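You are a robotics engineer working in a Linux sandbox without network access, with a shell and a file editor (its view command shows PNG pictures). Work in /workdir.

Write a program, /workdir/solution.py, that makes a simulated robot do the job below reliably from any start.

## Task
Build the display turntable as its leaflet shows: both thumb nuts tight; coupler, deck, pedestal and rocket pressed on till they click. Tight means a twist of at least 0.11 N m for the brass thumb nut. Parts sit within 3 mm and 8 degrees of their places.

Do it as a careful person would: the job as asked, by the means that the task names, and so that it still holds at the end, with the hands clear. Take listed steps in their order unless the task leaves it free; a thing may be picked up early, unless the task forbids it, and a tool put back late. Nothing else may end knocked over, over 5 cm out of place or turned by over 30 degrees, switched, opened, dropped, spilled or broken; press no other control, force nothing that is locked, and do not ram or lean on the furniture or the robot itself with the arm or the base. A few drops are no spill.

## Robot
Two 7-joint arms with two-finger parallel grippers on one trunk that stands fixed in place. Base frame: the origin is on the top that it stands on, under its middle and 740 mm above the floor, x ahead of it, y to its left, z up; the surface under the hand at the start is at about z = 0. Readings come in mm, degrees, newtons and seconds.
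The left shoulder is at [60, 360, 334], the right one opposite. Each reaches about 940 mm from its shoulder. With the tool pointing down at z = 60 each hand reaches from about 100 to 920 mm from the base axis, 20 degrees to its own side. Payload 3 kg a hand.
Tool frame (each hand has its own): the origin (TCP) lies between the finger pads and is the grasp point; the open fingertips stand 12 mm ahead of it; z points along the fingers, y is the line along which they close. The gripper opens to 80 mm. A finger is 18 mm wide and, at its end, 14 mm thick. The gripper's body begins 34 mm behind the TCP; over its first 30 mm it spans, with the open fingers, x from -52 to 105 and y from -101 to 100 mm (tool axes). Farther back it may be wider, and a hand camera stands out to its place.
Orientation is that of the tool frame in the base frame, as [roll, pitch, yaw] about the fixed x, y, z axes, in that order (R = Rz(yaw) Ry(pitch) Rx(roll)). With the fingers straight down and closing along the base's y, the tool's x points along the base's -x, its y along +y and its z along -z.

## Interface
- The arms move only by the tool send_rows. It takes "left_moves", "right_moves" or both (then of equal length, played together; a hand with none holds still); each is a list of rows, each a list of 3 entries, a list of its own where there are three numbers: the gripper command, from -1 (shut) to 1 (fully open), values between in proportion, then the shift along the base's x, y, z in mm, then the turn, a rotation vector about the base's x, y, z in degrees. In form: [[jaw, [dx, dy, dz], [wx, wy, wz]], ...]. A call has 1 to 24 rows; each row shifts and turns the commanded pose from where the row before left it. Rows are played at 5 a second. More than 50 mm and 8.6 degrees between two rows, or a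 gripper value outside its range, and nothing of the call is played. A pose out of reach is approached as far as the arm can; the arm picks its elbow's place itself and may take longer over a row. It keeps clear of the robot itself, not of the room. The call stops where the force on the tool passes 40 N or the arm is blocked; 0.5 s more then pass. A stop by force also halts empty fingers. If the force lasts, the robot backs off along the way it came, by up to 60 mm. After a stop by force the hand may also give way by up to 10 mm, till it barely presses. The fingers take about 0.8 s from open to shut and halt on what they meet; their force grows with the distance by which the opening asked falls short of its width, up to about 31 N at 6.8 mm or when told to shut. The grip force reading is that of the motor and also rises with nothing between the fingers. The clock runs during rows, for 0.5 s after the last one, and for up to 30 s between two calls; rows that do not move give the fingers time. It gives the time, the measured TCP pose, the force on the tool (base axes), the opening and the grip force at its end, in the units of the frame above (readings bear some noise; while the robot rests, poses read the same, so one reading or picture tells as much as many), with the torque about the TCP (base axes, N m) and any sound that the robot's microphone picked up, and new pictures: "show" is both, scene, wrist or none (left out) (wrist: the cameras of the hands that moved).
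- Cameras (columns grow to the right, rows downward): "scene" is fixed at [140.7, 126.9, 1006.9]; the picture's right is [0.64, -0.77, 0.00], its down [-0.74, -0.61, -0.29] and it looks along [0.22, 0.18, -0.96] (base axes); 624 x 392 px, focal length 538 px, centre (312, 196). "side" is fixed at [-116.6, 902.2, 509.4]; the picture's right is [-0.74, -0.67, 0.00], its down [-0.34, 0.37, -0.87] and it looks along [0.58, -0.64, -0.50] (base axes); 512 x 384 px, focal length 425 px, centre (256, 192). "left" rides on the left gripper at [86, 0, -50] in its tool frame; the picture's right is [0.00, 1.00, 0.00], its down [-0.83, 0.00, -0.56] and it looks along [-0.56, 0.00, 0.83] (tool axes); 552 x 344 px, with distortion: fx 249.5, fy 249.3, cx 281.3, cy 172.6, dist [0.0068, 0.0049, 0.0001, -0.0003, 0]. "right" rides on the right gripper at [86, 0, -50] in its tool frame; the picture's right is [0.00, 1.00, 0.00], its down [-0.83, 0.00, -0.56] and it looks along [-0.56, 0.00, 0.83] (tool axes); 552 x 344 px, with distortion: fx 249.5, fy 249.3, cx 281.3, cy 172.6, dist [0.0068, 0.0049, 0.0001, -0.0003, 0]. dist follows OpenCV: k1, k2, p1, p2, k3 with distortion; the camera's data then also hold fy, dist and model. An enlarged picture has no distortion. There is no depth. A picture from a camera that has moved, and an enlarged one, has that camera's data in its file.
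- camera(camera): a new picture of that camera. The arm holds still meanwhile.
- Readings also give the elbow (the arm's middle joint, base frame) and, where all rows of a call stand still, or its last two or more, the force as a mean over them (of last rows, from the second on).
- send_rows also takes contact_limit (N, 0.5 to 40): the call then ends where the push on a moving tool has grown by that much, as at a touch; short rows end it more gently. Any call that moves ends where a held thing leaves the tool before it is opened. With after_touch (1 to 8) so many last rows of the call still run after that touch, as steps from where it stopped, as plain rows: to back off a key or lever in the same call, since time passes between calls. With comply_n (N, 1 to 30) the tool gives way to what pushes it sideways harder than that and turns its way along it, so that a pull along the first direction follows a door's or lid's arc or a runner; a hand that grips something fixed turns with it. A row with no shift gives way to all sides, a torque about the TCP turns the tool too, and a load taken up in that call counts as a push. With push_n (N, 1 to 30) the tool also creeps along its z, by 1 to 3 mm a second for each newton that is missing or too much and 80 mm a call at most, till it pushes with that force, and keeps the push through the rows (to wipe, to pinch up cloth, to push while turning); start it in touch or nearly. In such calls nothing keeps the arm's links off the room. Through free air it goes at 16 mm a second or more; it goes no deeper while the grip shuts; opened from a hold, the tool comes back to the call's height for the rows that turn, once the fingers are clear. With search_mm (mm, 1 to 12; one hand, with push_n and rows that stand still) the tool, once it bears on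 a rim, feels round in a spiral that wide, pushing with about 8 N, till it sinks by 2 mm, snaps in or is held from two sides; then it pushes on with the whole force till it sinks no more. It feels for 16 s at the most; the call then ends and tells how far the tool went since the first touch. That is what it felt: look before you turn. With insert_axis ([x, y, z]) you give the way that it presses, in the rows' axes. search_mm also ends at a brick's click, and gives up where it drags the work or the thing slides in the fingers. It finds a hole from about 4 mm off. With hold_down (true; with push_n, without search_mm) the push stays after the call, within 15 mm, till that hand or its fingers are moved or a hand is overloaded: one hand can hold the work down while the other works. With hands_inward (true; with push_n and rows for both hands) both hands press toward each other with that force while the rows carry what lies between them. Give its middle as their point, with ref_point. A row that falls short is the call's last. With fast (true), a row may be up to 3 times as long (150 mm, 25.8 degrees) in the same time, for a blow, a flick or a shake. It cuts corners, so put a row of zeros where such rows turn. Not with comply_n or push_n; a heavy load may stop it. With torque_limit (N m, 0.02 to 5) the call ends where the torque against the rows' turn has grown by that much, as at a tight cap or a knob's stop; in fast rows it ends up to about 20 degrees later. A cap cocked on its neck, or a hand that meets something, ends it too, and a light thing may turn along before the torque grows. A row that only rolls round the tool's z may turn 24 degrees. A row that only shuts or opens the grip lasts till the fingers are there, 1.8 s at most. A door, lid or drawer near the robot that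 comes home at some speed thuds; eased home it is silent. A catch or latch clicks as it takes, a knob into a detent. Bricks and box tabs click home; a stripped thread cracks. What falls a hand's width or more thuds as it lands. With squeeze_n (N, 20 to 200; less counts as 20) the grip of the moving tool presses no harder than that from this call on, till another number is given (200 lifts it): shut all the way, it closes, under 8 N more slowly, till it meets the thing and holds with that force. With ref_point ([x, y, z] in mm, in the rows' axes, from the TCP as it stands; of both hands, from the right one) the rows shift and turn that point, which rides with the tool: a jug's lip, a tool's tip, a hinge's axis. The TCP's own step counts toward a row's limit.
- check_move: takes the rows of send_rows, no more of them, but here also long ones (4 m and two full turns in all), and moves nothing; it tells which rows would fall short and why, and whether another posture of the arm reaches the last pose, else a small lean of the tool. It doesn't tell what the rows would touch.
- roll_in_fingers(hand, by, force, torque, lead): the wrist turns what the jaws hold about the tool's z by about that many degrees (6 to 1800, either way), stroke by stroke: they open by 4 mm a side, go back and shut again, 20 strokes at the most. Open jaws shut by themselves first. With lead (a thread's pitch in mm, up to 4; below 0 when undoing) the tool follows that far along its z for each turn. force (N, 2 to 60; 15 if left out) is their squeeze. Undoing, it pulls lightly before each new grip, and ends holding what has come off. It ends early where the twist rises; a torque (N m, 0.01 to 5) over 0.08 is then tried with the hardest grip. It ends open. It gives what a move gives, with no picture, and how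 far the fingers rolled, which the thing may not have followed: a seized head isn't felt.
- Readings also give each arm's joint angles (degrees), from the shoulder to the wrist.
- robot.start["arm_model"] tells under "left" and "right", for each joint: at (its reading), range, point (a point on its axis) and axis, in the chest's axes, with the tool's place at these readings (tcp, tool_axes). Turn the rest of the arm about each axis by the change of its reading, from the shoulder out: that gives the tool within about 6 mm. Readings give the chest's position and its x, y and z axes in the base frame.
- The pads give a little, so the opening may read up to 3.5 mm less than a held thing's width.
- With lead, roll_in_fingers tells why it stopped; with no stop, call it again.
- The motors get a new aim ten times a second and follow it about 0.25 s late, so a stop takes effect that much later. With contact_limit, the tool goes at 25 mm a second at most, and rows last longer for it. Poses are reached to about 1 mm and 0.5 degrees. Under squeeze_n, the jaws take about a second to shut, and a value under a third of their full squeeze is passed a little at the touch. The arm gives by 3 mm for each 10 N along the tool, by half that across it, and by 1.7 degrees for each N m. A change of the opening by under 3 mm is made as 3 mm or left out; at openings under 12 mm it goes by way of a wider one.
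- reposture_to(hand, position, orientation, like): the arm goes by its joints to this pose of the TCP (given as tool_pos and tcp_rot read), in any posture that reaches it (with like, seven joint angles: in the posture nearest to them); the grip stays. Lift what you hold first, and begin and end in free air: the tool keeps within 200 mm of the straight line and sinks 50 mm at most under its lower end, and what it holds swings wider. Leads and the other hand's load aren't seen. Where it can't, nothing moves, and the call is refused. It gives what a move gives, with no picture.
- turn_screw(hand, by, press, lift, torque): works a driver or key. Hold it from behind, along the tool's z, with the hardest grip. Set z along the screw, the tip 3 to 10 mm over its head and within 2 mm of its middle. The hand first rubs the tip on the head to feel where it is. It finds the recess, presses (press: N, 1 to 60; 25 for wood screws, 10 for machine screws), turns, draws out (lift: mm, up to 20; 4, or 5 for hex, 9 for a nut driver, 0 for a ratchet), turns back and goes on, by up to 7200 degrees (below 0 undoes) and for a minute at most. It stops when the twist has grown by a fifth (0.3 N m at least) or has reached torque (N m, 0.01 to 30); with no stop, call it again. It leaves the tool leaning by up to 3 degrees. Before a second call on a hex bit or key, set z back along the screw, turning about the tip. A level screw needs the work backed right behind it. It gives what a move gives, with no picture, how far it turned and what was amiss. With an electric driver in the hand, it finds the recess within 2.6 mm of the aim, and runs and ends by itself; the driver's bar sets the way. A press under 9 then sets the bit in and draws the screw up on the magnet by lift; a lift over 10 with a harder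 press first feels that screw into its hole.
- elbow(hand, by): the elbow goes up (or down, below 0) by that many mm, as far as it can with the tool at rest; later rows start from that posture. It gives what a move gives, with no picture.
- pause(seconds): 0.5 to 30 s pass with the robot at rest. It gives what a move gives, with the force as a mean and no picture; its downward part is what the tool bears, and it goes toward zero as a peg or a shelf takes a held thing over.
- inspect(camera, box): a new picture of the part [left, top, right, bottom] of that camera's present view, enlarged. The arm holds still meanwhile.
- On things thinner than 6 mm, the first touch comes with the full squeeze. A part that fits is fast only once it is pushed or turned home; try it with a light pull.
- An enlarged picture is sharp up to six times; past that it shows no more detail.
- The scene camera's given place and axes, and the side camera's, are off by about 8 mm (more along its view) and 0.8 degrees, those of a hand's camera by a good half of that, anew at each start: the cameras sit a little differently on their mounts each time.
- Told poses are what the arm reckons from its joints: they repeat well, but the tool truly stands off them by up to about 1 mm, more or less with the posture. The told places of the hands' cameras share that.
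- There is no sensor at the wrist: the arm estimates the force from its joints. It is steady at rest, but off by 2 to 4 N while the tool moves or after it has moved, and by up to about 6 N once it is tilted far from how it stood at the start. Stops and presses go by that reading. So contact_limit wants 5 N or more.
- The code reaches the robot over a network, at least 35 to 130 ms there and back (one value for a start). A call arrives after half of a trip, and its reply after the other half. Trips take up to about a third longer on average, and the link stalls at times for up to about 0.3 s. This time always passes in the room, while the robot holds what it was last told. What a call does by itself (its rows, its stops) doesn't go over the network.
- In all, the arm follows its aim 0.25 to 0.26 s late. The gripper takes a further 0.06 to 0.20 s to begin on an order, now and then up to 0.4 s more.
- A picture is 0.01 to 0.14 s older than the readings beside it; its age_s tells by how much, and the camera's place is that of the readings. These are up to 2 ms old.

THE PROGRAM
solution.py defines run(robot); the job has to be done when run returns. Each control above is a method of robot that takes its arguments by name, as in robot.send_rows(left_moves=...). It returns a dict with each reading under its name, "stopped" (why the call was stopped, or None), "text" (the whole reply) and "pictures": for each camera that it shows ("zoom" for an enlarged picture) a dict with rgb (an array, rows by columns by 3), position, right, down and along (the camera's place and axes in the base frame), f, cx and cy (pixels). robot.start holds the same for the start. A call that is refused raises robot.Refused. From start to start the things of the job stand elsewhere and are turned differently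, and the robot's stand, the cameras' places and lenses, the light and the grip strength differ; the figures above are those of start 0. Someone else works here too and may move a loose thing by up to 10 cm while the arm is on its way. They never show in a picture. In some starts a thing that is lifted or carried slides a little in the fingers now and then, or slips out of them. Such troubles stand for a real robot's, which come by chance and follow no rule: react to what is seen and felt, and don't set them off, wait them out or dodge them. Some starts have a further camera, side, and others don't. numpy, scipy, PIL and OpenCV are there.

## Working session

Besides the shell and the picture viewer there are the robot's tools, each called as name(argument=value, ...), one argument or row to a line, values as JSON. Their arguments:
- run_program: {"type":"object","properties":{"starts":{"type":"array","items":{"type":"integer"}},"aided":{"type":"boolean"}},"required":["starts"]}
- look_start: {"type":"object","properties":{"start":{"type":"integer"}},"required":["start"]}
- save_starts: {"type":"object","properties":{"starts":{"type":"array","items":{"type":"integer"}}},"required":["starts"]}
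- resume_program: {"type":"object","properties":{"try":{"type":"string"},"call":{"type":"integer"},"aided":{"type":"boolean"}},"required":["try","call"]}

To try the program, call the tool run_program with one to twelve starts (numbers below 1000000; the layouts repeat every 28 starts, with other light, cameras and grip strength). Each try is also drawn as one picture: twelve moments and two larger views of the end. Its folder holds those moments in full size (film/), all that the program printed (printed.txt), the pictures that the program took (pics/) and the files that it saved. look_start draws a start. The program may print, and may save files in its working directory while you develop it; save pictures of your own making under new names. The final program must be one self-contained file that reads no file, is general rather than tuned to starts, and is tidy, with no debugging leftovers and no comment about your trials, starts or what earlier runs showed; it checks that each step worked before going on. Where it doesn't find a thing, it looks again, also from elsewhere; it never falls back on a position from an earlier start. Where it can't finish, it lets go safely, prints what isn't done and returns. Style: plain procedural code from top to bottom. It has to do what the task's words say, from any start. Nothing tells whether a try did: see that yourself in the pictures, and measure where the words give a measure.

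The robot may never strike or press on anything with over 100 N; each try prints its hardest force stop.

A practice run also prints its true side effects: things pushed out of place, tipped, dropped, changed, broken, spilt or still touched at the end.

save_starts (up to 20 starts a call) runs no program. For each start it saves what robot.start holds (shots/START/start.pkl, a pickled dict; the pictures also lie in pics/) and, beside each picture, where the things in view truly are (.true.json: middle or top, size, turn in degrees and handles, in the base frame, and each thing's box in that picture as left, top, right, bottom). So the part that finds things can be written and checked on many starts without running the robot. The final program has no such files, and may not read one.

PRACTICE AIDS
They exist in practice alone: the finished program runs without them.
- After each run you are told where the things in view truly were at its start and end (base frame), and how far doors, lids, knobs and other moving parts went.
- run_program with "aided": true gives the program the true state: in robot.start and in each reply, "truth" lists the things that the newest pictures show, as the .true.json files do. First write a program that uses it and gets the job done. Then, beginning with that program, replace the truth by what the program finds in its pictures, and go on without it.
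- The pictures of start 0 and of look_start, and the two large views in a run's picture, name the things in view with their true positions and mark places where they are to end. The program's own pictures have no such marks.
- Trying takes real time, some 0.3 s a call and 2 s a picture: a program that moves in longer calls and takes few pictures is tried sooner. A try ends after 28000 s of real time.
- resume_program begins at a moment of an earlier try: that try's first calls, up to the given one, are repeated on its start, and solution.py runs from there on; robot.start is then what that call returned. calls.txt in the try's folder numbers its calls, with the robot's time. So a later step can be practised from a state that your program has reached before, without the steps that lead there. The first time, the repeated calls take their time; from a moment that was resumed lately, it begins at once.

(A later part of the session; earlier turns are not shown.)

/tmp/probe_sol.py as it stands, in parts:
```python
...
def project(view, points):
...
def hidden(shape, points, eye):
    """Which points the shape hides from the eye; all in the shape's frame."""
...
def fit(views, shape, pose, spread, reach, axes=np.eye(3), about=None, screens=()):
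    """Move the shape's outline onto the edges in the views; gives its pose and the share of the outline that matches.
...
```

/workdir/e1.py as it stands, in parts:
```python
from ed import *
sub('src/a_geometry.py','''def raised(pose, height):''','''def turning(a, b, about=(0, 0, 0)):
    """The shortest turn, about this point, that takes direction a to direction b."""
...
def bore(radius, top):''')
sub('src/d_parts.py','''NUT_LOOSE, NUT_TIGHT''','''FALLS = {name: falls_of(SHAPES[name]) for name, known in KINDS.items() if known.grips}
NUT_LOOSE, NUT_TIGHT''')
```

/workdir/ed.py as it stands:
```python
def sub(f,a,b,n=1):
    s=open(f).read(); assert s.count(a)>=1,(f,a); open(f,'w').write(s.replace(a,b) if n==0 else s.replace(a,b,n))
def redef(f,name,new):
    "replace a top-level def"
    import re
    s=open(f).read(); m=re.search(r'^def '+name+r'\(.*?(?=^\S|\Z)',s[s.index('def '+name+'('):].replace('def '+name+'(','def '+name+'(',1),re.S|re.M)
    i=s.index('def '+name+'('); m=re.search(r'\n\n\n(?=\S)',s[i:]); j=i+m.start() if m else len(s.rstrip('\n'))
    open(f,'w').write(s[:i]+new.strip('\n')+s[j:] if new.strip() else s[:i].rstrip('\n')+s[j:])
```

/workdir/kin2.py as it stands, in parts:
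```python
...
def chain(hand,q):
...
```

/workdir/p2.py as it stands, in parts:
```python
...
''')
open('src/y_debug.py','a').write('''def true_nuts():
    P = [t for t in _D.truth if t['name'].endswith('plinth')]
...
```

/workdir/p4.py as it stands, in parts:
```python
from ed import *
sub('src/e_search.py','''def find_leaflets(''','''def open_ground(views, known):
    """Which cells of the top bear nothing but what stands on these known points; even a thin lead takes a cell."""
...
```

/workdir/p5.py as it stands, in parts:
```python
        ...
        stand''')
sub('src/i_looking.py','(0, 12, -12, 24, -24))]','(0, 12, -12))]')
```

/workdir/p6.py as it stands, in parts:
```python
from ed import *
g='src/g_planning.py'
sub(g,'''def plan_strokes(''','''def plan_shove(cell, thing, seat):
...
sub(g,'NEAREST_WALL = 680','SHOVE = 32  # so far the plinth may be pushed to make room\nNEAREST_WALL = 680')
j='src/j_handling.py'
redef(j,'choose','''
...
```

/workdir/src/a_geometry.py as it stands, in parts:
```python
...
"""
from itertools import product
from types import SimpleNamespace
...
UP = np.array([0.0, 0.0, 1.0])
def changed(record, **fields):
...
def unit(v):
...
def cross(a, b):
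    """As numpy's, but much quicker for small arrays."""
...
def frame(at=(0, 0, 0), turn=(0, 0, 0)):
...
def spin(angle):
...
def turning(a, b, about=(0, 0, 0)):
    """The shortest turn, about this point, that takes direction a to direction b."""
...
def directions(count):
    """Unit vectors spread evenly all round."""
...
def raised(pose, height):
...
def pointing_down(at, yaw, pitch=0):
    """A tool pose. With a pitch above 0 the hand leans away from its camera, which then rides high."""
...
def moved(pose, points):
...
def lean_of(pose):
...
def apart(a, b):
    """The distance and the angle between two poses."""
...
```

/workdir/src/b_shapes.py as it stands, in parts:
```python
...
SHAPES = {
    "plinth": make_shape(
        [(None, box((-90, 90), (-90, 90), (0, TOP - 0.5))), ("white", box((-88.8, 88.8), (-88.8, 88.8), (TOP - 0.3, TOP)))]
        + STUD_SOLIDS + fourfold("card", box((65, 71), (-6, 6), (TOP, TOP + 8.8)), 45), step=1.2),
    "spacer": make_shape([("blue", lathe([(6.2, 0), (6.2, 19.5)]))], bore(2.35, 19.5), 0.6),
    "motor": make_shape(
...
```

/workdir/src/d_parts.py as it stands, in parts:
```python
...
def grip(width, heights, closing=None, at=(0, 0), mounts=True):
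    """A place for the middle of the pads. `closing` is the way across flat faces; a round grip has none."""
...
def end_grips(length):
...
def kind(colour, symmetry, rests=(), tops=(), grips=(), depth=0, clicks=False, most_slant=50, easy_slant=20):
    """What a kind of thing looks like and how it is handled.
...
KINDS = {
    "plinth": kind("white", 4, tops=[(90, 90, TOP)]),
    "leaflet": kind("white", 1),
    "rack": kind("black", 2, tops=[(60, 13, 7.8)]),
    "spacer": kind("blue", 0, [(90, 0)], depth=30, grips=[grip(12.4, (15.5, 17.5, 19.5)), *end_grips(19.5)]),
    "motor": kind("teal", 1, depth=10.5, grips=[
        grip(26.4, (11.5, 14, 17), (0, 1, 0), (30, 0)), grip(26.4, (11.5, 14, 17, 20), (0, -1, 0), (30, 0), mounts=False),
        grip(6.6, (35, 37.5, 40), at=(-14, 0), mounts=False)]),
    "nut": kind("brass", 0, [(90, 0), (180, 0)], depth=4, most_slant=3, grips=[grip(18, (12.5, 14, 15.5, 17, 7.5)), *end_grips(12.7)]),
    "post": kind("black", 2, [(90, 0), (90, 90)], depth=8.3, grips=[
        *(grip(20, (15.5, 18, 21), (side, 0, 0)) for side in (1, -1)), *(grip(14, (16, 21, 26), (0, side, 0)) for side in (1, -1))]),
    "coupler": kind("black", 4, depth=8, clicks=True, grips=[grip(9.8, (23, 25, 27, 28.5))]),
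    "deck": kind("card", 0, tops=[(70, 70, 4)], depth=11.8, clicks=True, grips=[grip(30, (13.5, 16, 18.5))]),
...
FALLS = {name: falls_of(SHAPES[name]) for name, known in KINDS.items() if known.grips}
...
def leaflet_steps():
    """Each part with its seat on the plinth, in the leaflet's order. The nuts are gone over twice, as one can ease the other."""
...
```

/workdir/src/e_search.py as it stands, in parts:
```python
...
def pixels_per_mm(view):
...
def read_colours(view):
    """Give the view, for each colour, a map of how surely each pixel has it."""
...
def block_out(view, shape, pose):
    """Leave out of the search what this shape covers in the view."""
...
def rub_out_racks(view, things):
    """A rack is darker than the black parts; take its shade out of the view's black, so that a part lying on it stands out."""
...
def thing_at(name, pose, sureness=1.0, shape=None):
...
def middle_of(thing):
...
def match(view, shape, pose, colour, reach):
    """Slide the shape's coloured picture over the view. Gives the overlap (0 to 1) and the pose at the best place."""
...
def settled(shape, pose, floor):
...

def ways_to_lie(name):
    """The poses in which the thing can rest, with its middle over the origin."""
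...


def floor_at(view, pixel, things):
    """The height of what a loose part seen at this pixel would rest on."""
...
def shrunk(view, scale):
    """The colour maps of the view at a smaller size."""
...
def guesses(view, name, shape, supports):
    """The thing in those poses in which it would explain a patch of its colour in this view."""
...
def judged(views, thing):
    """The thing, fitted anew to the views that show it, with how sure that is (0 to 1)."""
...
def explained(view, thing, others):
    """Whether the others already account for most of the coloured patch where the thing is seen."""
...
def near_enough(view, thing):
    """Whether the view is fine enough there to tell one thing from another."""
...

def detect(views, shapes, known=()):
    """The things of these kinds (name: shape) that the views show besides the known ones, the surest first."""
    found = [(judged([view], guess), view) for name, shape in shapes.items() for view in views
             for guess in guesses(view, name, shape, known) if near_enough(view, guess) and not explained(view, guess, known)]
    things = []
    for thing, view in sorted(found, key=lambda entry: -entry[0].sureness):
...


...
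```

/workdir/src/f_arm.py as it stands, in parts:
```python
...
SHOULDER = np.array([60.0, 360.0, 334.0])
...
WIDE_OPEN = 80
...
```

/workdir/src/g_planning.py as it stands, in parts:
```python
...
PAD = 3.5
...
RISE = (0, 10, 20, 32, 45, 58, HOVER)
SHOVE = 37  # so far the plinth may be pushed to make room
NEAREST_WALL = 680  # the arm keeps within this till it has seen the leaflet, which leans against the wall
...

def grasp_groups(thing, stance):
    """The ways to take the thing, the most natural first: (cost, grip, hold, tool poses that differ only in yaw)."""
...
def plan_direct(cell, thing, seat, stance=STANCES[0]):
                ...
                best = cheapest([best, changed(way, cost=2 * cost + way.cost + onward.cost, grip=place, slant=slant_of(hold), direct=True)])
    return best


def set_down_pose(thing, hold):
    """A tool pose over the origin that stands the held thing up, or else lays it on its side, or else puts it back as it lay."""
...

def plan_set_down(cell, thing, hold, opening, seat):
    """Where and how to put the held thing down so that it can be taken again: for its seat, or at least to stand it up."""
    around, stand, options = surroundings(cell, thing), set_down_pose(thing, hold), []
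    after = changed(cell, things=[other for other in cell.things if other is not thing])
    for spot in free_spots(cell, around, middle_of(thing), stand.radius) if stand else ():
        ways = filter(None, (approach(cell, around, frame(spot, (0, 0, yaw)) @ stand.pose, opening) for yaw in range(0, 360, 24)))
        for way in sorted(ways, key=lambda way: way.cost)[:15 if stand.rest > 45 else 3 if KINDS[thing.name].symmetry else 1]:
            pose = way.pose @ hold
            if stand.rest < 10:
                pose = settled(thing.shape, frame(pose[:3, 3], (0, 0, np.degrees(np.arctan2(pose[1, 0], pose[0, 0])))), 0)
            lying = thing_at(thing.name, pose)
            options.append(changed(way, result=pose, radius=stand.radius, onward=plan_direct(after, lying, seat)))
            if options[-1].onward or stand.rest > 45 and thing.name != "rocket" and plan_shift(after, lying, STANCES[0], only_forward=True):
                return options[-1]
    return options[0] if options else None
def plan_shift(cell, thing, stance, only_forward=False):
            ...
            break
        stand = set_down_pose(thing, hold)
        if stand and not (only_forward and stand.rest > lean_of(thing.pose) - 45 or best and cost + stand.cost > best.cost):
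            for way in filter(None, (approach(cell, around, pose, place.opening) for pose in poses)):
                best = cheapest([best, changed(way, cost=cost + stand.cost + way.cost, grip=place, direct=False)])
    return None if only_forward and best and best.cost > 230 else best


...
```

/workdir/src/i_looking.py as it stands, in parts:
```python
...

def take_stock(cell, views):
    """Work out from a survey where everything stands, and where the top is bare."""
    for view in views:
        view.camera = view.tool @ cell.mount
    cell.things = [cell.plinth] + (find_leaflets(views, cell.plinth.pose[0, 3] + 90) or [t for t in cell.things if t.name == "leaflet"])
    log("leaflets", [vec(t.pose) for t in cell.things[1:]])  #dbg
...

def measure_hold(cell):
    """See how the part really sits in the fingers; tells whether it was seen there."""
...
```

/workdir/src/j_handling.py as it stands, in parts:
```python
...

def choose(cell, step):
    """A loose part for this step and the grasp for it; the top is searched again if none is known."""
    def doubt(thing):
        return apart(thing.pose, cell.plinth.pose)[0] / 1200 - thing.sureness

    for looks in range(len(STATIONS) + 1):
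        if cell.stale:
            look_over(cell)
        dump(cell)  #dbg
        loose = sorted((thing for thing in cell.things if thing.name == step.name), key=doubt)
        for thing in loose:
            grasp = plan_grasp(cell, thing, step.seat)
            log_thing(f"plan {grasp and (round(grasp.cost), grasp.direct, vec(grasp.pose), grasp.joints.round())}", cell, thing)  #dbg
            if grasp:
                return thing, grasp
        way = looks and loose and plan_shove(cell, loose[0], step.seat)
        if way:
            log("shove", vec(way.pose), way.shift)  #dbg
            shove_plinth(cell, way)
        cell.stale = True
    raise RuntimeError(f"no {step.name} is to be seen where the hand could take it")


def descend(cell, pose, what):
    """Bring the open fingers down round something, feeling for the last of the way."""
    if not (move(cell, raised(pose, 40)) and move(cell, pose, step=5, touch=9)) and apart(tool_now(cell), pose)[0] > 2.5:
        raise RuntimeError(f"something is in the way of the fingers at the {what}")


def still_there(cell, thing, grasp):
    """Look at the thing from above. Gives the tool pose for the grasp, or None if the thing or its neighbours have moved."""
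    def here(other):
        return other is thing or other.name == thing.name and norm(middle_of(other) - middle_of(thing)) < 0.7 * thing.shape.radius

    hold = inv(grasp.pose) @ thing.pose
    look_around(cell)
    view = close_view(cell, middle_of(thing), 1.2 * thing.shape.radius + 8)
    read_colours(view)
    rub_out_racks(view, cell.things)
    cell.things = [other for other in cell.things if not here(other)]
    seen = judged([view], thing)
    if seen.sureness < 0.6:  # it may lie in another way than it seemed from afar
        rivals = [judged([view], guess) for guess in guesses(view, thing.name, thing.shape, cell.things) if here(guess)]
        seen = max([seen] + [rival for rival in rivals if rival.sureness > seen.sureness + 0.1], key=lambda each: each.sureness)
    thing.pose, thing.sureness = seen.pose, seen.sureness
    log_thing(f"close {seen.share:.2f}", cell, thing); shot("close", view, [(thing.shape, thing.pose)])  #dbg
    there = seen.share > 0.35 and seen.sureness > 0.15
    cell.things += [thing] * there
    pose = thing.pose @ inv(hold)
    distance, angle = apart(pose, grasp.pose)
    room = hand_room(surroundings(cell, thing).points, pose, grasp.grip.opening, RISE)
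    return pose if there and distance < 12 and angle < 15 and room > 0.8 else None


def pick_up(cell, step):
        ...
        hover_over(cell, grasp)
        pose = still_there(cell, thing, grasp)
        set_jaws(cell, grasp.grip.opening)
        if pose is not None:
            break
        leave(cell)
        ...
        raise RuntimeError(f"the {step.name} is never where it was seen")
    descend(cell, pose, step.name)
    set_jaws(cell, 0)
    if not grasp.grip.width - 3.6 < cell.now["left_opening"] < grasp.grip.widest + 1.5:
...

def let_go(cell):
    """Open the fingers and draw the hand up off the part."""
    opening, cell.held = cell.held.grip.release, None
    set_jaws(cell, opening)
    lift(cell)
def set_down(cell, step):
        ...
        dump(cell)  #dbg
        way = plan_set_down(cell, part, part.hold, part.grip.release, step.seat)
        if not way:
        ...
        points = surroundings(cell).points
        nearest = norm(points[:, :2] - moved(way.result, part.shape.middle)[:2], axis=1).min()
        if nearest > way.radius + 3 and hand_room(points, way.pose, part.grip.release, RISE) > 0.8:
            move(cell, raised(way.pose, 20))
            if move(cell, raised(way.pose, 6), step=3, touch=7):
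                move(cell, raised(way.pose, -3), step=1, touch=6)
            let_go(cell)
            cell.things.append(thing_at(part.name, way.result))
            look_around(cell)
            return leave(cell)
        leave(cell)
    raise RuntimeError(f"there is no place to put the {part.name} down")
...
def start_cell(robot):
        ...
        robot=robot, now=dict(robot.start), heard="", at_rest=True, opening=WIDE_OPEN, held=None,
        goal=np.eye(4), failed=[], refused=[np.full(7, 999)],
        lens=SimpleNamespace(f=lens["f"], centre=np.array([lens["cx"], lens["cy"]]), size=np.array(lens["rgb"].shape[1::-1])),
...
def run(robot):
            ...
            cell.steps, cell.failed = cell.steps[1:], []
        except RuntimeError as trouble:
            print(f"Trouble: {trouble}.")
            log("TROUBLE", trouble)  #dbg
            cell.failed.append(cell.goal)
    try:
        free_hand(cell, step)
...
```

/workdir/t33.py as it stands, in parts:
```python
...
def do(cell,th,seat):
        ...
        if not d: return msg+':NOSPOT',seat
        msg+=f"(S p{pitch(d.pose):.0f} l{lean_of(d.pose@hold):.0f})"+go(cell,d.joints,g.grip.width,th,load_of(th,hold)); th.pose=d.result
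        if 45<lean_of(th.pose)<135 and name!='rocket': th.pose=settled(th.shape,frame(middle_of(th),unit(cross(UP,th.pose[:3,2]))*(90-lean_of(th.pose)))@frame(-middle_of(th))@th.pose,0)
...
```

```bash
cd /workdir; cat > e2.py <<'E'
from ed import *
f='src/d_parts.py'
sub(f,'''        grip(6.6, (35, 37.5, 40), at=(-14, 0), mounts=False)]),''','''        grip(6.6, (35, 37.5, 40), at=(-14, 0), mounts=False), grip(48, (8, 4, 0), mounts=False)]),''')
sub(f,'''    "nut": kind("brass", 0, [(90, 0), (180, 0)], depth=4, most_slant=3, grips=[grip(18, (12.5, 14, 15.5, 17, 7.5)), *end_grips(12.7)]),''',
'''    "nut": kind("brass", 0, [(90, 0), (180, 0)], depth=4, most_slant=3, grips=[
        grip(18, (12.5, 14, 15.5, 17)), grip(18, (7.5, 2, -0.5, -2), mounts=False), *end_grips(12.7)]),''')
sub(f,'''        *(grip(20, (15.5, 18, 21), (side, 0, 0)) for side in (1, -1)), *(grip(14, (16, 21, 26), (0, side, 0)) for side in (1, -1))]),''',
'''        *(grip(20, (15.5, 18, 21), (side, 0, 0)) for side in (1, -1)), *(grip(14, (16, 21, 26), (0, side, 0)) for side in (1, -1)),
        *end_grips(41)]),''')
sub(f,'''grips=[grip(9.8, (23, 25, 27, 28.5))]),''','''grips=[grip(9.8, (23, 25, 27, 28.5)), grip(16.8, (3, 0, -2.5), mounts=False)]),''')
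f='src/e_search.py'
sub(f,'''def ways_to_lie(name):''','''def toppled(name, pose, floor=0):
    """The pose in which the part comes to rest when it is let go in this one."""
    shape, falls = SHAPES[name], FALLS[name]
    corners, up = moved(pose, shape.corners), pose[:3, :3] @ falls.ends[falls.starts.query(pose[2, :3])[1]]
    return settled(shape, turning(up, UP, corners[corners[:, 2].argmin()]) @ pose, floor)


def ways_to_lie(name):''')
open(f,'a').write('''

def crossing(views, poses, point):
    """Where a model's point truly is, if each view sees it in the direction that its pose tells."""
    eyes = [view.camera[:3, 3] for view in views]
    across = [np.eye(3) - 0.999 * np.outer(ray, ray) for ray in (unit(moved(pose, point) - eye) for pose, eye in zip(poses, eyes))]
    return np.linalg.solve(sum(across), sum(flat @ moved(pose, point) for flat, pose in zip(across, poses)))


def in_any_pose(views, thing):
    """The thing in whatever pose best matches these close views from several sides."""
    shape, known = thing.shape, KINDS[thing.name]
    small = [shrunk(view, min(1, 16 / (shape.radius * pixels_per_mm(view)))) for view in views]

    def placed(pose, reach):
        overlaps, poses = zip(*(match(view, shape, pose, known.colour, reach) for view in small))
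        return np.mean(overlaps), frame(crossing(views, poses, shape.middle) - moved(pose, shape.middle)) @ pose

    def fitted(pose, reach):
        pose, share = fit(views, shape, pose, np.array([3, 3, 3, 10, 10, 10]), reach)
        return changed(thing, pose=pose, share=share, sureness=share * np.mean([match(view, shape, pose, known.colour, 1)[0] for view in small]))

    middle = frame(moved(placed(thing.pose, shape.radius + 10)[1], shape.middle))
    rolls = np.arange(0, 360 / known.symmetry, 22.5) if known.symmetry else [0]
    tries = [placed(middle @ turning(UP, axis) @ spin(roll) @ frame(-shape.middle), 0.5 * shape.radius)
             for axis, roll in product(directions(100 if known.symmetry else 200), rolls)]
    fits = [fitted(pose, 1 + 0.12 * shape.radius) for _, pose in sorted(tries, key=lambda entry: -entry[0])[:24]]
    for count in (5, 2):
        fits = [fitted(each.pose, 1 + 0.06 * shape.radius) for each in sorted(fits, key=lambda each: -each.sureness)[:count]]
    return max(fits, key=lambda each: each.sureness)
''')
sub(f,'''def detect(views, shapes, known=()):
    """The things of these kinds (name: shape) that the views show besides the known ones, the surest first."""
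    found = [(judged([view], guess), view) for name, shape in shapes.items() for view in views
             for guess in guesses(view, name, shape, known) if near_enough(view, guess) and not explained(view, guess, known)]
''','''def new_guesses(view, name, shape, known):
    """Those guesses that are neither a known thing nor a drawing on a leaflet."""
    def drawn(thing, sheet):
        return hidden(sheet.shape, moved(inv(sheet.pose) @ thing.pose, shape.corners), moved(inv(sheet.pose), view.camera[:3, 3])).mean() > 0.35

    return [guess for guess in guesses(view, name, shape, known) if near_enough(view, guess) and not explained(view, guess, known)
            and not any(drawn(guess, sheet) for sheet in known if sheet.name == "leaflet")]


def suspects(views, name, known):
    """The likeliest few patches of the part's colour that nothing known explains; it may lie there in some odd pose."""
    found = [(guess, view) for view in views for guess in new_guesses(view, name, SHAPES[name], known)]
    things = []
    for guess, view in sorted(found, key=lambda entry: -entry[0].sureness):
        if len(things) < 3 and not explained(view, guess, things):
            things.append(guess)
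            yield guess


def detect(views, shapes, known=()):
    """The things of these kinds (name: shape) that the views show besides the known ones, the surest first."""
    found = [(judged([view], guess), view) for name, shape in shapes.items() for view in views
             for guess in new_guesses(view, name, shape, known)]
''')
f='src/g_planning.py'
redef(f,'grasp_groups','''
def closing_ways(place, pose, stance):
    """The directions along which the fingers could close on this grip, in lists that differ only in yaw."""
    if place.closing:
        return [[pose[:3, :3] @ place.closing]]
    if abs(pose[2, 2]) > 0.99:
        return [] if stance.skew else [[(pose @ spin(turn))[:3, 1] for turn in range(0, 360, 15 if stance is STANCES[0] else 9)]]
    level, axis = unit(cross(UP, pose[:3, 2])), pose[:3, 2]
    return [[moved(frame(turn=turn * axis), level)] for turn in range(0, 360, 20 if stance is STANCES[0] else 180)]


def grasp_groups(thing, stance):
    """The ways to take the thing, the most natural first: (cost, grip, hold, tool poses that differ only in yaw)."""
    axis, squared, groups = thing.pose[:3, 2], spin(stance.skew) @ thing.pose, []
    lifts, upward = (0, 2, 4, 5.5, 7) if abs(axis[2]) < 0.99 else (0,), unit(UP - axis[2] * axis)
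    for number, place in enumerate(KINDS[thing.name].grips):
        widest = place.width + 0.5 * abs(stance.skew)
        place = changed(place, stance=stance, widest=widest, opening=widest + stance.gap + 2 * abs(stance.aside), release=widest + 7)
        for ways in closing_ways(place, squared, stance) if place.opening <= WIDE_OPEN else ():
            roll = np.degrees(np.arcsin(np.clip(ways[0][2], -1, 1))) * (abs(ways[0][2]) > 0.05)
            for (rank, height), lift, pitch in product(enumerate(place.heights), lifts, range(-45, 61, 5)) if abs(roll) < 32 else ():
                if abs(pitch) >= 30 or not stance.short:
                    cost = abs(pitch) + 2 * abs(roll) + 4 * rank + 2 * lift + (0 if place.mounts else 5) + number
                    groups.append((cost, place, moved(thing.pose, (*place.at, height)) + lift * upward, roll, pitch, ways))
    own, aside = moved(thing.pose, thing.shape.skin), frame((0, stance.aside, 0))
    for cost, place, middle, roll, pitch, ways in sorted(groups, key=lambda group: group[0]):
        in_hand = frame(turn=(roll, 0, 0)) @ frame((stance.short * np.sign(pitch), 0, 0), (0, 180 + pitch, 0)) @ frame((0, 0, -PAD))
        poses = [frame(middle, (0, 0, np.degrees(np.arctan2(-x, y)))) @ in_hand for x, y, _ in ways]
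        hold = hold_at(poses[0] @ aside, place, thing)
        # The pads' grooves would twist a round part that leans only a little from them.
        grooved = not place.closing and 3 < min(slant_of(hold), 180 - slant_of(hold)) < 28
        if not grooved and lowest_of_hand(poses[0]) > 1.8:
            poses = [pose @ aside for pose in poses if hand_room(own, pose, place.widest + 2.5) > 0.6
                     and (len(lifts) == 1 or hand_room(own, pose @ aside, place.opening, (4, 8, 14, 20, 32)) > 0.3)]
            if poses:
                yield cost, place, hold, poses
''')
redef(f,'set_down_pose','''
def stage_of(lean):
    """0 for a part that stands, 1 for one on its side, 2 for one on its head."""
    return np.digitize(lean, (20, 110))


def set_down_pose(thing, hold, opening):
    """The tool pose over the origin from which the held thing, let go, comes to rest nearest to upright."""
    falls, shape, poses = FALLS[thing.name], thing.shape, SET_DOWN_POSES @ hold
    ends = falls.ends[falls.starts.query(poses[:, 2, :3], 20)[1]]
    rest = np.degrees(np.arccos(ends[..., 2].min(1).clip(-1, 1)))  # at worst, if it is held a few degrees otherwise
    topple, stage = np.degrees(np.arccos((ends[:, 0] * poses[:, 2, :3]).sum(1).clip(-1, 1))), stage_of(rest)
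    cost = 2 * topple + 2 * abs(rest - 90 * stage) + 0.05 * abs(SET_DOWN_PITCHES)
    cost += 180 * stage + 70 * (stage >= max(1, stage_of(lean_of(thing.pose)))) if thing.name != "rocket" else 200 * (stage != 1)
    height = -(poses[:, 2, :3] @ shape.corners.T).min(1) - poses[:, 2, 3]
    cost[height + (SET_DOWN_POSES[:, 2, :3] @ HAND_CORNERS.T).min(1) < 1.5] = np.inf
    best = cost.argmin()
    corners, middle = moved(poses[best], shape.corners), moved(poses[best], shape.middle)
    if topple[best] > 25:
        opening = np.clip(2 * abs(corners[:, 1]).max() + 7, opening, WIDE_OPEN)
    return cheapest([SimpleNamespace(
        pose=frame((-middle[0], -middle[1], height[best])) @ SET_DOWN_POSES[best], cost=cost[best], stage=stage[best], opening=opening,
        radius=norm((corners - middle)[:, :2], axis=1).max() + topple[best] / 4)])
''')
sub(f,'''SHOVE = 37 ''','''SET_DOWN_PITCHES = np.arange(-45, 62)
SET_DOWN_POSES = np.array([pointing_down((0, 0, 0), 0, pitch) for pitch in SET_DOWN_PITCHES])
SHOVE = 37 ''')
redef(f,'plan_set_down','''
def plan_set_down(cell, thing, hold, opening, seat):
    """Where and how to put the held thing down so that it can be taken again: for its seat, or at least to stand it up."""
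    around, stand, options = surroundings(cell, thing), set_down_pose(thing, hold, opening), []
    after = changed(cell, things=[other for other in cell.things if other is not thing])
    for spot in free_spots(cell, around, middle_of(thing), stand.radius) if stand else ():
        ways = filter(None, (approach(cell, around, frame(spot, (0, 0, yaw)) @ stand.pose, stand.opening) for yaw in range(0, 360, 24)))
        for way in sorted(ways, key=lambda way: way.cost)[:15 if stand.stage else 3 if KINDS[thing.name].symmetry else 1]:
            result = thing_at(thing.name, toppled(thing.name, way.pose @ hold))
            options.append(changed(way, result=result, radius=stand.radius, opening=stand.opening, onward=plan_direct(after, result, seat)))
            if options[-1].onward or stand.stage and thing.name != "rocket" and plan_shift(after, result, STANCES[0], only_forward=True):
                return options[-1]
    return options[0] if options else None
''')
sub(f,'''        stand = set_down_pose(thing, hold)
        if stand and not (only_forward and stand.rest > lean_of(thing.pose) - 45 or best and cost + stand.cost > best.cost):''',
'''        stand = set_down_pose(thing, hold, place.release)
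        if stand and not (only_forward and stand.stage >= stage_of(lean_of(thing.pose)) or best and cost + stand.cost > best.cost):''')
f='src/i_looking.py'
sub(f,'''def measure_hold(cell):''','''def study(cell, thing):
    """Look at a doubtful part from several sides. Gives it as it really lies, or None if it is no such part."""
    cell.things, views = [other for other in cell.things if other is not thing], []
    for pitch, yaw in ((20, 0), (-5, 70), (-5, -70)):
        point_camera(cell, middle_of(thing), max(220, 3.5 * thing.shape.radius), pitch, yaw)
        set_jaws(cell, WIDE_OPEN)
        views.append(close_view(cell, middle_of(thing), 1.3 * thing.shape.radius + 20))
        read_colours(views[-1])
        rub_out_racks(views[-1], cell.things)
        for other in cell.things:
            if other.name != "rack" and KINDS[other.name].colour == KINDS[thing.name].colour:
                block_out(views[-1], other.shape, other.pose)
    seen = in_any_pose(views, thing)
    dump_study(cell, thing, views, seen)  #dbg
    level = toppled(seen.name, seen.pose, floor_at(views[0], project(views[0], middle_of(seen)), cell.things))
    if apart(level, seen.pose)[1] < 6 and abs(moved(level, seen.shape.middle) - middle_of(seen))[2] < 3:
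        seen.pose = frame((middle_of(seen) - moved(level, seen.shape.middle)) * (1 - UP)) @ level
    log_thing(f"study {seen.share:.2f}", cell, seen)  #dbg
    if seen.share < 0.4 or seen.sureness < 0.15:
        return None
    cell.things.append(seen)
    return seen


def measure_hold(cell):''')
sub(f,'''    take_stock(cell, views)


def open_wide''','''    take_stock(cell, views)
    return views


def open_wide''')
f='src/j_handling.py'
redef(f,'choose','''
def choose(cell, step):
    """A loose part for this step and the grasp for it; the top is searched again if none is known."""
    def doubt(thing):
        return apart(thing.pose, cell.plinth.pose)[0] / 1200 - thing.sureness

    for looks in range(len(STATIONS) + 1):
        views, stuck = look_over(cell) if cell.stale else [], []
        loose = sorted((thing for thing in cell.things if thing.name == step.name), key=doubt)
        for thing in chain(loose, suspects(views, step.name, cell.things)):
            if looks or step.name in cell.doubted or thing not in loose:
                thing = study(cell, thing)
            if thing:
                dump(cell)  #dbg
                grasp = plan_grasp(cell, thing, step.seat)
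                log_thing(f"plan {grasp and (round(grasp.cost), grasp.direct, vec(grasp.pose), grasp.joints.round())}", cell, thing)  #dbg
                if grasp:
                    return thing, grasp
                stuck.append(thing)
        way = looks and stuck and plan_shove(cell, stuck[0], step.seat)
        if way:
            log("shove", vec(way.pose), way.shift)  #dbg
            shove_plinth(cell, way)
        cell.stale = True
    raise RuntimeError(f"no {step.name} is to be seen where the hand could take it")
''')
sub(f,'''or thing not in loose:''','''or not any(thing is other for other in loose):''')
sub('src/a_geometry.py','from itertools import product','from itertools import chain, product')
redef(f,'descend','''
def descend(cell, pose, what):
    """Bring the open fingers down round something, feeling the way."""
    move(cell, raised(pose, 40), step=5, touch=12)
    if not move(cell, pose, step=5, touch=9) and apart(tool_now(cell), pose)[0] > 2.5:
        raise RuntimeError(f"something is in the way of the fingers at the {what}")
''')
redef(f,'still_there','''
def still_there(cell, thing, grasp):
    """Look at the thing from above. Gives the tool pose for the grasp, or None if the thing or its neighbours are not as expected."""
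    def here(other):
        return other is thing or other.name == thing.name and norm(middle_of(other) - middle_of(thing)) < 0.7 * thing.shape.radius

    hold, before = inv(grasp.pose) @ thing.pose, changed(thing)
    look_around(cell)
    view = close_view(cell, middle_of(thing), 1.2 * thing.shape.radius + 8)
    read_colours(view)
    rub_out_racks(view, cell.things)
    seen = max(judged([view], thing), judged([view], before), key=lambda each: each.share)
    log_thing(f"close {seen.share:.2f}", cell, seen); shot("close", view, [(seen.shape, seen.pose)])  #dbg
    cell.things = [other for other in cell.things if not here(other)]
    if seen.share > 0.15:
        cell.things.append(seen)
    if seen.share < (0.3 if thing.name in cell.doubted else 0.5) or seen.sureness < 0.12:
        cell.doubted.add(thing.name)
        return None
    pose = seen.pose @ inv(hold)
    distance, angle = apart(pose, grasp.pose)
    room = hand_room(surroundings(cell, seen).points, pose, grasp.grip.opening, RISE)
    return (seen, pose) if distance < 12 and angle < 15 and room > 0.8 else None
''')
sub(f,'''Gives the tool pose for the grasp, or None if the thing or its neighbours are not as expected."""''','''Gives it with the tool pose for the grasp, or None if it or its neighbours are not as expected."""''')
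sub(f,'''        pose = still_there(cell, thing, grasp)
        set_jaws(cell, grasp.grip.opening)
        if pose is not None:
            break''','''        found = still_there(cell, thing, grasp)
        set_jaws(cell, grasp.grip.opening)
        if found:
            break''')
sub(f,'''    descend(cell, pose, step.name)
''','''    thing, pose = found
    descend(cell, pose, step.name)
''')
sub(f,'''def let_go(cell):
    """Open the fingers and draw the hand up off the part."""
    opening, cell.held = cell.held.grip.release, None
''','''def let_go(cell, opening):
    """Open the fingers and draw the hand up off the part."""
    cell.held = None
''')
sub(f,'''    let_go(cell)
    open_wide''','''    let_go(cell, cell.held.grip.release)
    open_wide''')
sub(f,'''        nearest = norm(points[:, :2] - moved(way.result, part.shape.middle)[:2], axis=1).min()
        if nearest > way.radius + 3 and hand_room(points, way.pose, part.grip.release, RISE) > 0.8:
            move(cell, raised(way.pose, 20))
            if move(cell, raised(way.pose, 6), step=3, touch=7):
                move(cell, raised(way.pose, -3), step=1, touch=6)
            let_go(cell)
            cell.things.append(thing_at(part.name, way.result))
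            look_around(cell)
            return leave(cell)
        leave(cell)''','''        nearest = norm(points[:, :2] - moved(way.pose @ part.hold, part.shape.middle)[:2], axis=1).min()
        if nearest > way.radius + 3 and hand_room(points, way.pose, way.opening, RISE) > 0.8:
            move(cell, raised(way.pose, 7), step=5, touch=9)
            move(cell, raised(way.pose, -3), step=1, touch=6)
            if tool_now(cell)[2, 3] < way.pose[2, 3] + 8:
                let_go(cell, way.opening)
                cell.things.append(way.result)
                look_around(cell)
                return leave(cell)
            cell.failed.append(way.pose)
        leave(cell)''')
sub(f,'''goal=np.eye(4), failed=[],''','''goal=np.eye(4), failed=[], doubted=set(),''')
sub(f,'''        except RuntimeError as trouble:
            print(f"Trouble: {trouble}.")
            log("TROUBLE", trouble)  #dbg
            cell.failed.append(cell.goal)''','''        except RuntimeError as trouble:
            print(f"Trouble: {trouble}.")
            log("TROUBLE", trouble)  #dbg
            cell.failed.append(cell.goal)
            cell.doubted.add(step.name)''')
open('src/y_debug.py','a').write('''def dump_study(cell, thing, views, seen):
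    m = middle_of(thing)
    _pickle.dump(dict(name=thing.name, pose=thing.pose, seen=seen.pose, things=[(t.name, t.pose) for t in cell.things], built=cell.built, opening=cell.now['left_opening'],
        truth=[t for t in _D.truth if t['name'].endswith(thing.name)], views=[dict(tool=v.tool, camera=v.camera, f=v.f, centre=v.centre, size=v.size, png=cv2.imencode('.png', np.uint8(np.clip(v.image + 0.5, 0, 255)))[1]) for v in views]), open(f'study_{_D.calls:04d}.pkl', 'wb'))
''')
E
python e2.py; ./build.sh; export OMP_NUM_THREADS=1 OPENBLAS_NUM_THREADS=1; sed -i 's/th.pose=d.result$/th.pose=d.result.pose/; /^        if 45<lean_of(th.pose)<135 and name/d' t33.py; grep -n "result" t33.py; sed -n 1,12p t15.py; (python t33.py 11 3 > v/o1.txt 2>&1 &) ; python t33.py 14 2; cat v/o1.txt
```

```text
1924 solution.py
22:        msg+=f"(S p{pitch(d.pose):.0f} l{lean_of(d.pose@hold):.0f})"+go(cell,d.joints,g.grip.width,th,load_of(th,hold)); th.pose=d.result.pose
import json,os
from dev import *
globals().update(load(*'abcdefg'))
def layout(s):
    th={}
    for f in sorted(glob.glob(f'shots/{s}/pics/*.true.json')):
        for t in json.load(open(f))['things']: th[(t['name'],tuple(t['centre']))]=t
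    out=[]
    for t in th.values():
        k=t['name'].split()[-1]
        if k not in SHAPES: continue
        if k=='leaflet': T=frame((*t['centre'][:2],0),(0,0,t['yaw']))
14 107s spa:13 spa:30 mot:85p10f>p10 nut:13[96 c67] nut<6>:171p-10f(S p53 l27)~3:28[96 c83] pos:60f pos:29 pos:125p35(S p35 l0):72p20>p20 pos:56p5>p5 cou:112f dec:22 ped:31 roc:124p40f>p-62
2 131s spa:57>f39 spa:115p35f>p35 mot:89p-10f>f19>p-10 nut:51>f40[96 c91f] nut:116>f84[72 c167f] pos:49>f40 pos:58>f41 pos:103p-10>f46>p-10 pos:31p-5(S p-5 l0):15(S p-0 l0):144p15>f96>p15 cou:89p60(S p60 l0):50>f42 dec:83f>f42 ped:66>f59 roc:114p35>p-60
11 142s spa:50>f40 spa:102f>f30 mot:52>f48 nut:97p-25(S p55 l10):60[96 c99] nut:44>f39[96 c93f] pos:79p-25(S p-25 l0):46>f40 pos:33 pos:47>f42 pos:87p10f>f25>p10 cou:76p55(S p55 l0):68 dec:48 ped:54 roc:60
3 91s spa:76f spa:48>f39 mot:80p45(S p45 l0):55p5>p5 nut:28[96 c83] nut:45>f40[96 c108f] pos:62 pos:23 pos:110p40(S p40 l0):61p10>f29>p10 pos:87>f51 cou:69f dec:51 ped:51 roc<4>:128p-15(S p-14 l103):111p45f>p-57
```

```bash
cd /workdir; cat > e3.py <<'E'
from ed import *
sub('src/i_looking.py','''    if apart(level, seen.pose)[1] < 6 and abs(''','''    angle = apart(level, seen.pose)[1] if KINDS[seen.name].symmetry else abs(lean_of(level) - lean_of(seen.pose))
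    if angle < 6 and abs(''')
E
python e3.py; cat > t41.py <<'E'
from t33 import *
CASES=dict(nut=[(180,0),(51,0),(90,0),(139,0)],coupler=[(155,135),(180,0),(90,135)],pedestal=[(131,0),(90,0)],motor=[(162,0),(90,145),(121,145),(24,70),(50,20),(157,30)],post=[(90,0),(90,90),(35,0),(70,25)],deck=[(11,0)],spacer=[(90,0),(40,0)])
rng=np.random.default_rng(int(sys.argv[1]))
seats={q.name:q.seat for q in leaflet_steps() if not q.turns}
for name in sys.argv[2:]:
  for tilt,roll in CASES[name]:
    for rep in range(2):
        s=int(rng.choice([0,4,5,6,7,8,13,14,16,18,19])); cell=cell_of(s); th=[t for t in cell.things if t.name==name][0]
        pts=surroundings(cell,th).points; tree=cKDTree(pts[pts[:,2]<60]); L=[t for t in cell.things if t.name=='leaflet'][0]
        while 1:
            at=np.r_[rng.uniform(150,L.pose[0,3]-96),cell.plinth.pose[1,3]+rng.uniform(-250,250),0]
            T=settled(th.shape,frame(at,(0,0,rng.uniform(0,360)))@frame(turn=(0,tilt,0))@spin(roll)@frame(-th.shape.middle),0)
            if tree.query(moved(T,th.shape.skin))[0].min()>2 and abs(moved(inv(cell.plinth.pose),at)[:2]).max()>92 and norm(at[:2]-SHOULDER[:2])>170: break
        th.pose=T; t0=time.time(); msg,_=do(cell,th,seats[name]); print(s,tilt,roll,at[:2].round(),f'gap{tree.query(moved(T,th.shape.skin))[0].min():.0f}',f'{time.time()-t0:.0f}s',msg,flush=True)
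E
export OMP_NUM_THREADS=1 OPENBLAS_NUM_THREADS=1; (timeout 560 python t41.py 1 nut coupler pedestal deck > v/o1.txt 2>&1 &) ; timeout 560 python t41.py 2 motor post spacer; sleep 5; cat v/o1.txt
```

```text
18 162 0 [251. 277.] gap41 36s mot:215p50(S p-41 l71):19
5 162 0 [451. 258.] gap4 30s mot:223p-25(S p61 l77):22
18 90 145 [380. 295.] gap4 8s mot:125p-10f(S p61 l19):63p-5>p-5
19 90 145 [388. 535.] gap15 10s mot:111p30f(S p-41 l19):71>f45
4 121 145 [327. 456.] gap11 32s mot<5>:252p-20(S p61 l45):52>f47
14 121 145 [154.  16.] gap42 35s mot<4>:265p35f(S p-44 l47):42
13 24 70 [153.  -6.] gap27 11s mot:57p-20f(S p3 l0):58p-5>p-5
18 24 70 [246. 325.] gap12 14s mot:79p55(S p31 l0):16
6 50 20 [ 418. -106.] gap46 9s mot:26(S p50 l0):25
0 50 20 [492. 291.] gap4 10s mot:23(S p50 l0):61p5>p5
13 157 30 [467. -21.] gap12 30s mot:239p-15(S p61 l82):45p-5>p-5
5 157 30 [ 402. -109.] gap3 28s mot:207p-35(S p61 l61):35
8 90 0 [339. 354.] gap4 16s pos<2>:137p50(S p-35 l5):33
6 90 0 [358.  10.] gap7 40s pos:295(S p-0 l90):77p-10(S p60 l20):26
0 90 90 [410. 378.] gap8 9s pos:91p-15(S p60 l15):60p-10>f31>p-10
6 90 90 [297. -16.] gap16 8s pos<6>:156p-15(S p60 l15):28
5 35 0 [271. -86.] gap12 2s pos:16(S p35 l0):21
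4 35 0 [400. 116.] gap18 4s pos:17(S p35 l0):46>f40
14 70 25 [304.   7.] gap6 14s pos<8>:421(S p25 l90):90p-10(S p60 l20):40
13 70 25 [436.  10.] gap20 10s pos<8>:394(S p-25 l90):91p-10(S p61 l19):28
6 90 0 [405.  50.] gap7 21s spa<6>:343(S p-6 l90):95p-10(S p59 l21):30
0 90 0 [234.  22.] gap31 9s spa:86p-10(S p56 l24):44>f37
5 40 0 [433.  44.] gap6 28s spa<6>:79(S p40 l0):37
16 40 0 [169. 181.] gap74 90s spa:56p5f(S p45 l0):53
8 180 0 [519. -20.] gap11 35s nut:299p45(S p-26 l109):96p-5(S p54 l31):38
```

```bash
cd /workdir; cat v/o1.txt; pgrep -af t41
```

```text
8 180 0 [519. -20.] gap11 35s nut:299p45(S p-26 l109):96p-5(S p54 l31):38
```

```bash
cd /workdir; export OMP_NUM_THREADS=1 OPENBLAS_NUM_THREADS=1; sed -i 's/^rng=np.random/import faulthandler; faulthandler.dump_traceback_later(150,repeat=True)\nrng=np.random/; s/th.pose=T; t0=time.time();/th.pose=T; t0=time.time(); print("..",s,name,tilt,at.round(),flush=True,file=sys.stderr);/' t41.py; (timeout 280 python t41.py 1 coupler pedestal deck > v/o1.txt 2>v/e1.txt &) ; timeout 170 python t41.py 1 nut 2>&1 | cut -c1-150 | tail -22; cat v/o1.txt
```

```text
.. 8 nut 180 [519. -20.   0.]
8 180 0 [519. -20.] gap11 41s nut:299p45(S p-26 l109):96p-5(S p54 l31):38
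.. 8 nut 180 [442. 177.   0.]
Timeout (0:02:30)!
Thread 0x00007f5ec4b10780 (most recent call first):
  File "<string>", line 806 in hand_room
  File "<string>", line 927 in approach
  File "<string>", line 1065 in <genexpr>
  File "<string>", line 1065 in plan_shift
  File "<string>", line 1052 in plan_set_down
  File "/workdir/t33.py", line 20 in do
  File "/workdir/t41.py", line 15 in <module>
8 155 135 [519. -20.] gap3 30s cou<6>:278p-5(S p61 l89):62p-10(S p61 l19):35
8 155 135 [442. 177.] gap3 19s cou:217p-25(S p61 l69):32
7 180 0 [481. 351.] gap13 54s cou:260p60f(S p-30 l90):172(S p-29 l61):77
16 180 0 [503. -60.] gap17 15s cou:249p60f(S p-38 l82):22
18 90 135 [350.   0.] gap13 7s cou:63p-15(S p61 l14):25
8 90 135 [455.   4.] gap28 10s cou:63p-25(S p61 l4):35
```

```bash
cd /workdir; export OMP_NUM_THREADS=1 OPENBLAS_NUM_THREADS=1; cat v/o1.txt | tail -7; pkill -f t41.py; cat > e4.py <<'E'
from ed import *
f='src/g_planning.py'
sub(f,'''    return None if only_forward and best and best.cost > 230 else best
''','''    return best
''')
sub(f,'''[:15 if stand.stage else 3 if KINDS[thing.name].symmetry else 1]:''','''[:15 if thing.name == "rocket" else 3]:''')
E
python e4.py; (timeout 500 python t41.py 3 pedestal deck nut > v/o1.txt 2>v/e1.txt &) ; timeout 500 python t41.py 1 nut 2>&1 | grep -v "^\.\.\|File\|^Thread\|^Timeout" | cut -c1-150 | tail -22; cat v/o1.txt
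```

```text
8 155 135 [519. -20.] gap3 30s cou<6>:278p-5(S p61 l89):62p-10(S p61 l19):35
8 155 135 [442. 177.] gap3 19s cou:217p-25(S p61 l69):32
7 180 0 [481. 351.] gap13 54s cou:260p60f(S p-30 l90):172(S p-29 l61):77
16 180 0 [503. -60.] gap17 15s cou:249p60f(S p-38 l82):22
18 90 135 [350.   0.] gap13 7s cou:63p-15(S p61 l14):25
8 90 135 [455.   4.] gap28 10s cou:63p-25(S p61 l4):35
6 131 0 [446. 104.] gap17 45s ped<8>:330p-15(S p26 l90):59p-30(S p54 l6):22
8 180 0 [519. -20.] gap11 37s nut:299p45(S p-26 l109):96p-5(S p54 l31):38
8 180 0 [442. 177.] gap27 60s nut:452(S p-0 l180):302p40(S p-27 l113):95p-10(S p54 l26):38
7 51 0 [404.  10.] gap9 63s nut:NOGRASP@409,10
16 51 0 [528. 401.] gap10 39s nut<8>:129p10(S p54 l7):35
6 90 0 [324. -74.] gap19 8s nut:84p-5(S p53 l32):32
8 90 0 [451. 215.] gap3 9s nut:97p-5(S p54 l31):32
7 139 0 [367. 296.] gap3 82s nut<5>:299p5(S p52 l92):91p-10(S p54 l26):34
0 139 0 [251. 431.] gap3 74s nut:289p5f(S p52 l92):86p-25f(S p52 l13):63>f36
16 131 0 [186. 137.] gap34 47s ped:199p-25f(S p61 l45)~3:44
0 131 0 [378. 380.] gap9 47s ped:NOGRASP@363,384
16 90 0 [428.  29.] gap23 10s ped:55p-30(S p60 l0):22
6 90 0 [295. 247.] gap19 20s ped:107p40(S p-30 l20):16
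7 11 0 [275. -88.] gap40 1s dec:46p-10>p1
4 11 0 [337.  54.] gap18 46s dec:80p-10
0 180 0 [368. 383.] gap24 55s nut:297p40(S p-27 l113):84p-25f(S p52 l13):65>f37
19 180 0 [468. 247.] gap3 44s nut:453(S p-0 l180)<2>:310p50(S p-28 l102):111p-5(S p54 l31):38>f37
18 51 0 [200.  10.] gap9 20s nut<3>:157p30(S p52 l29):34
```

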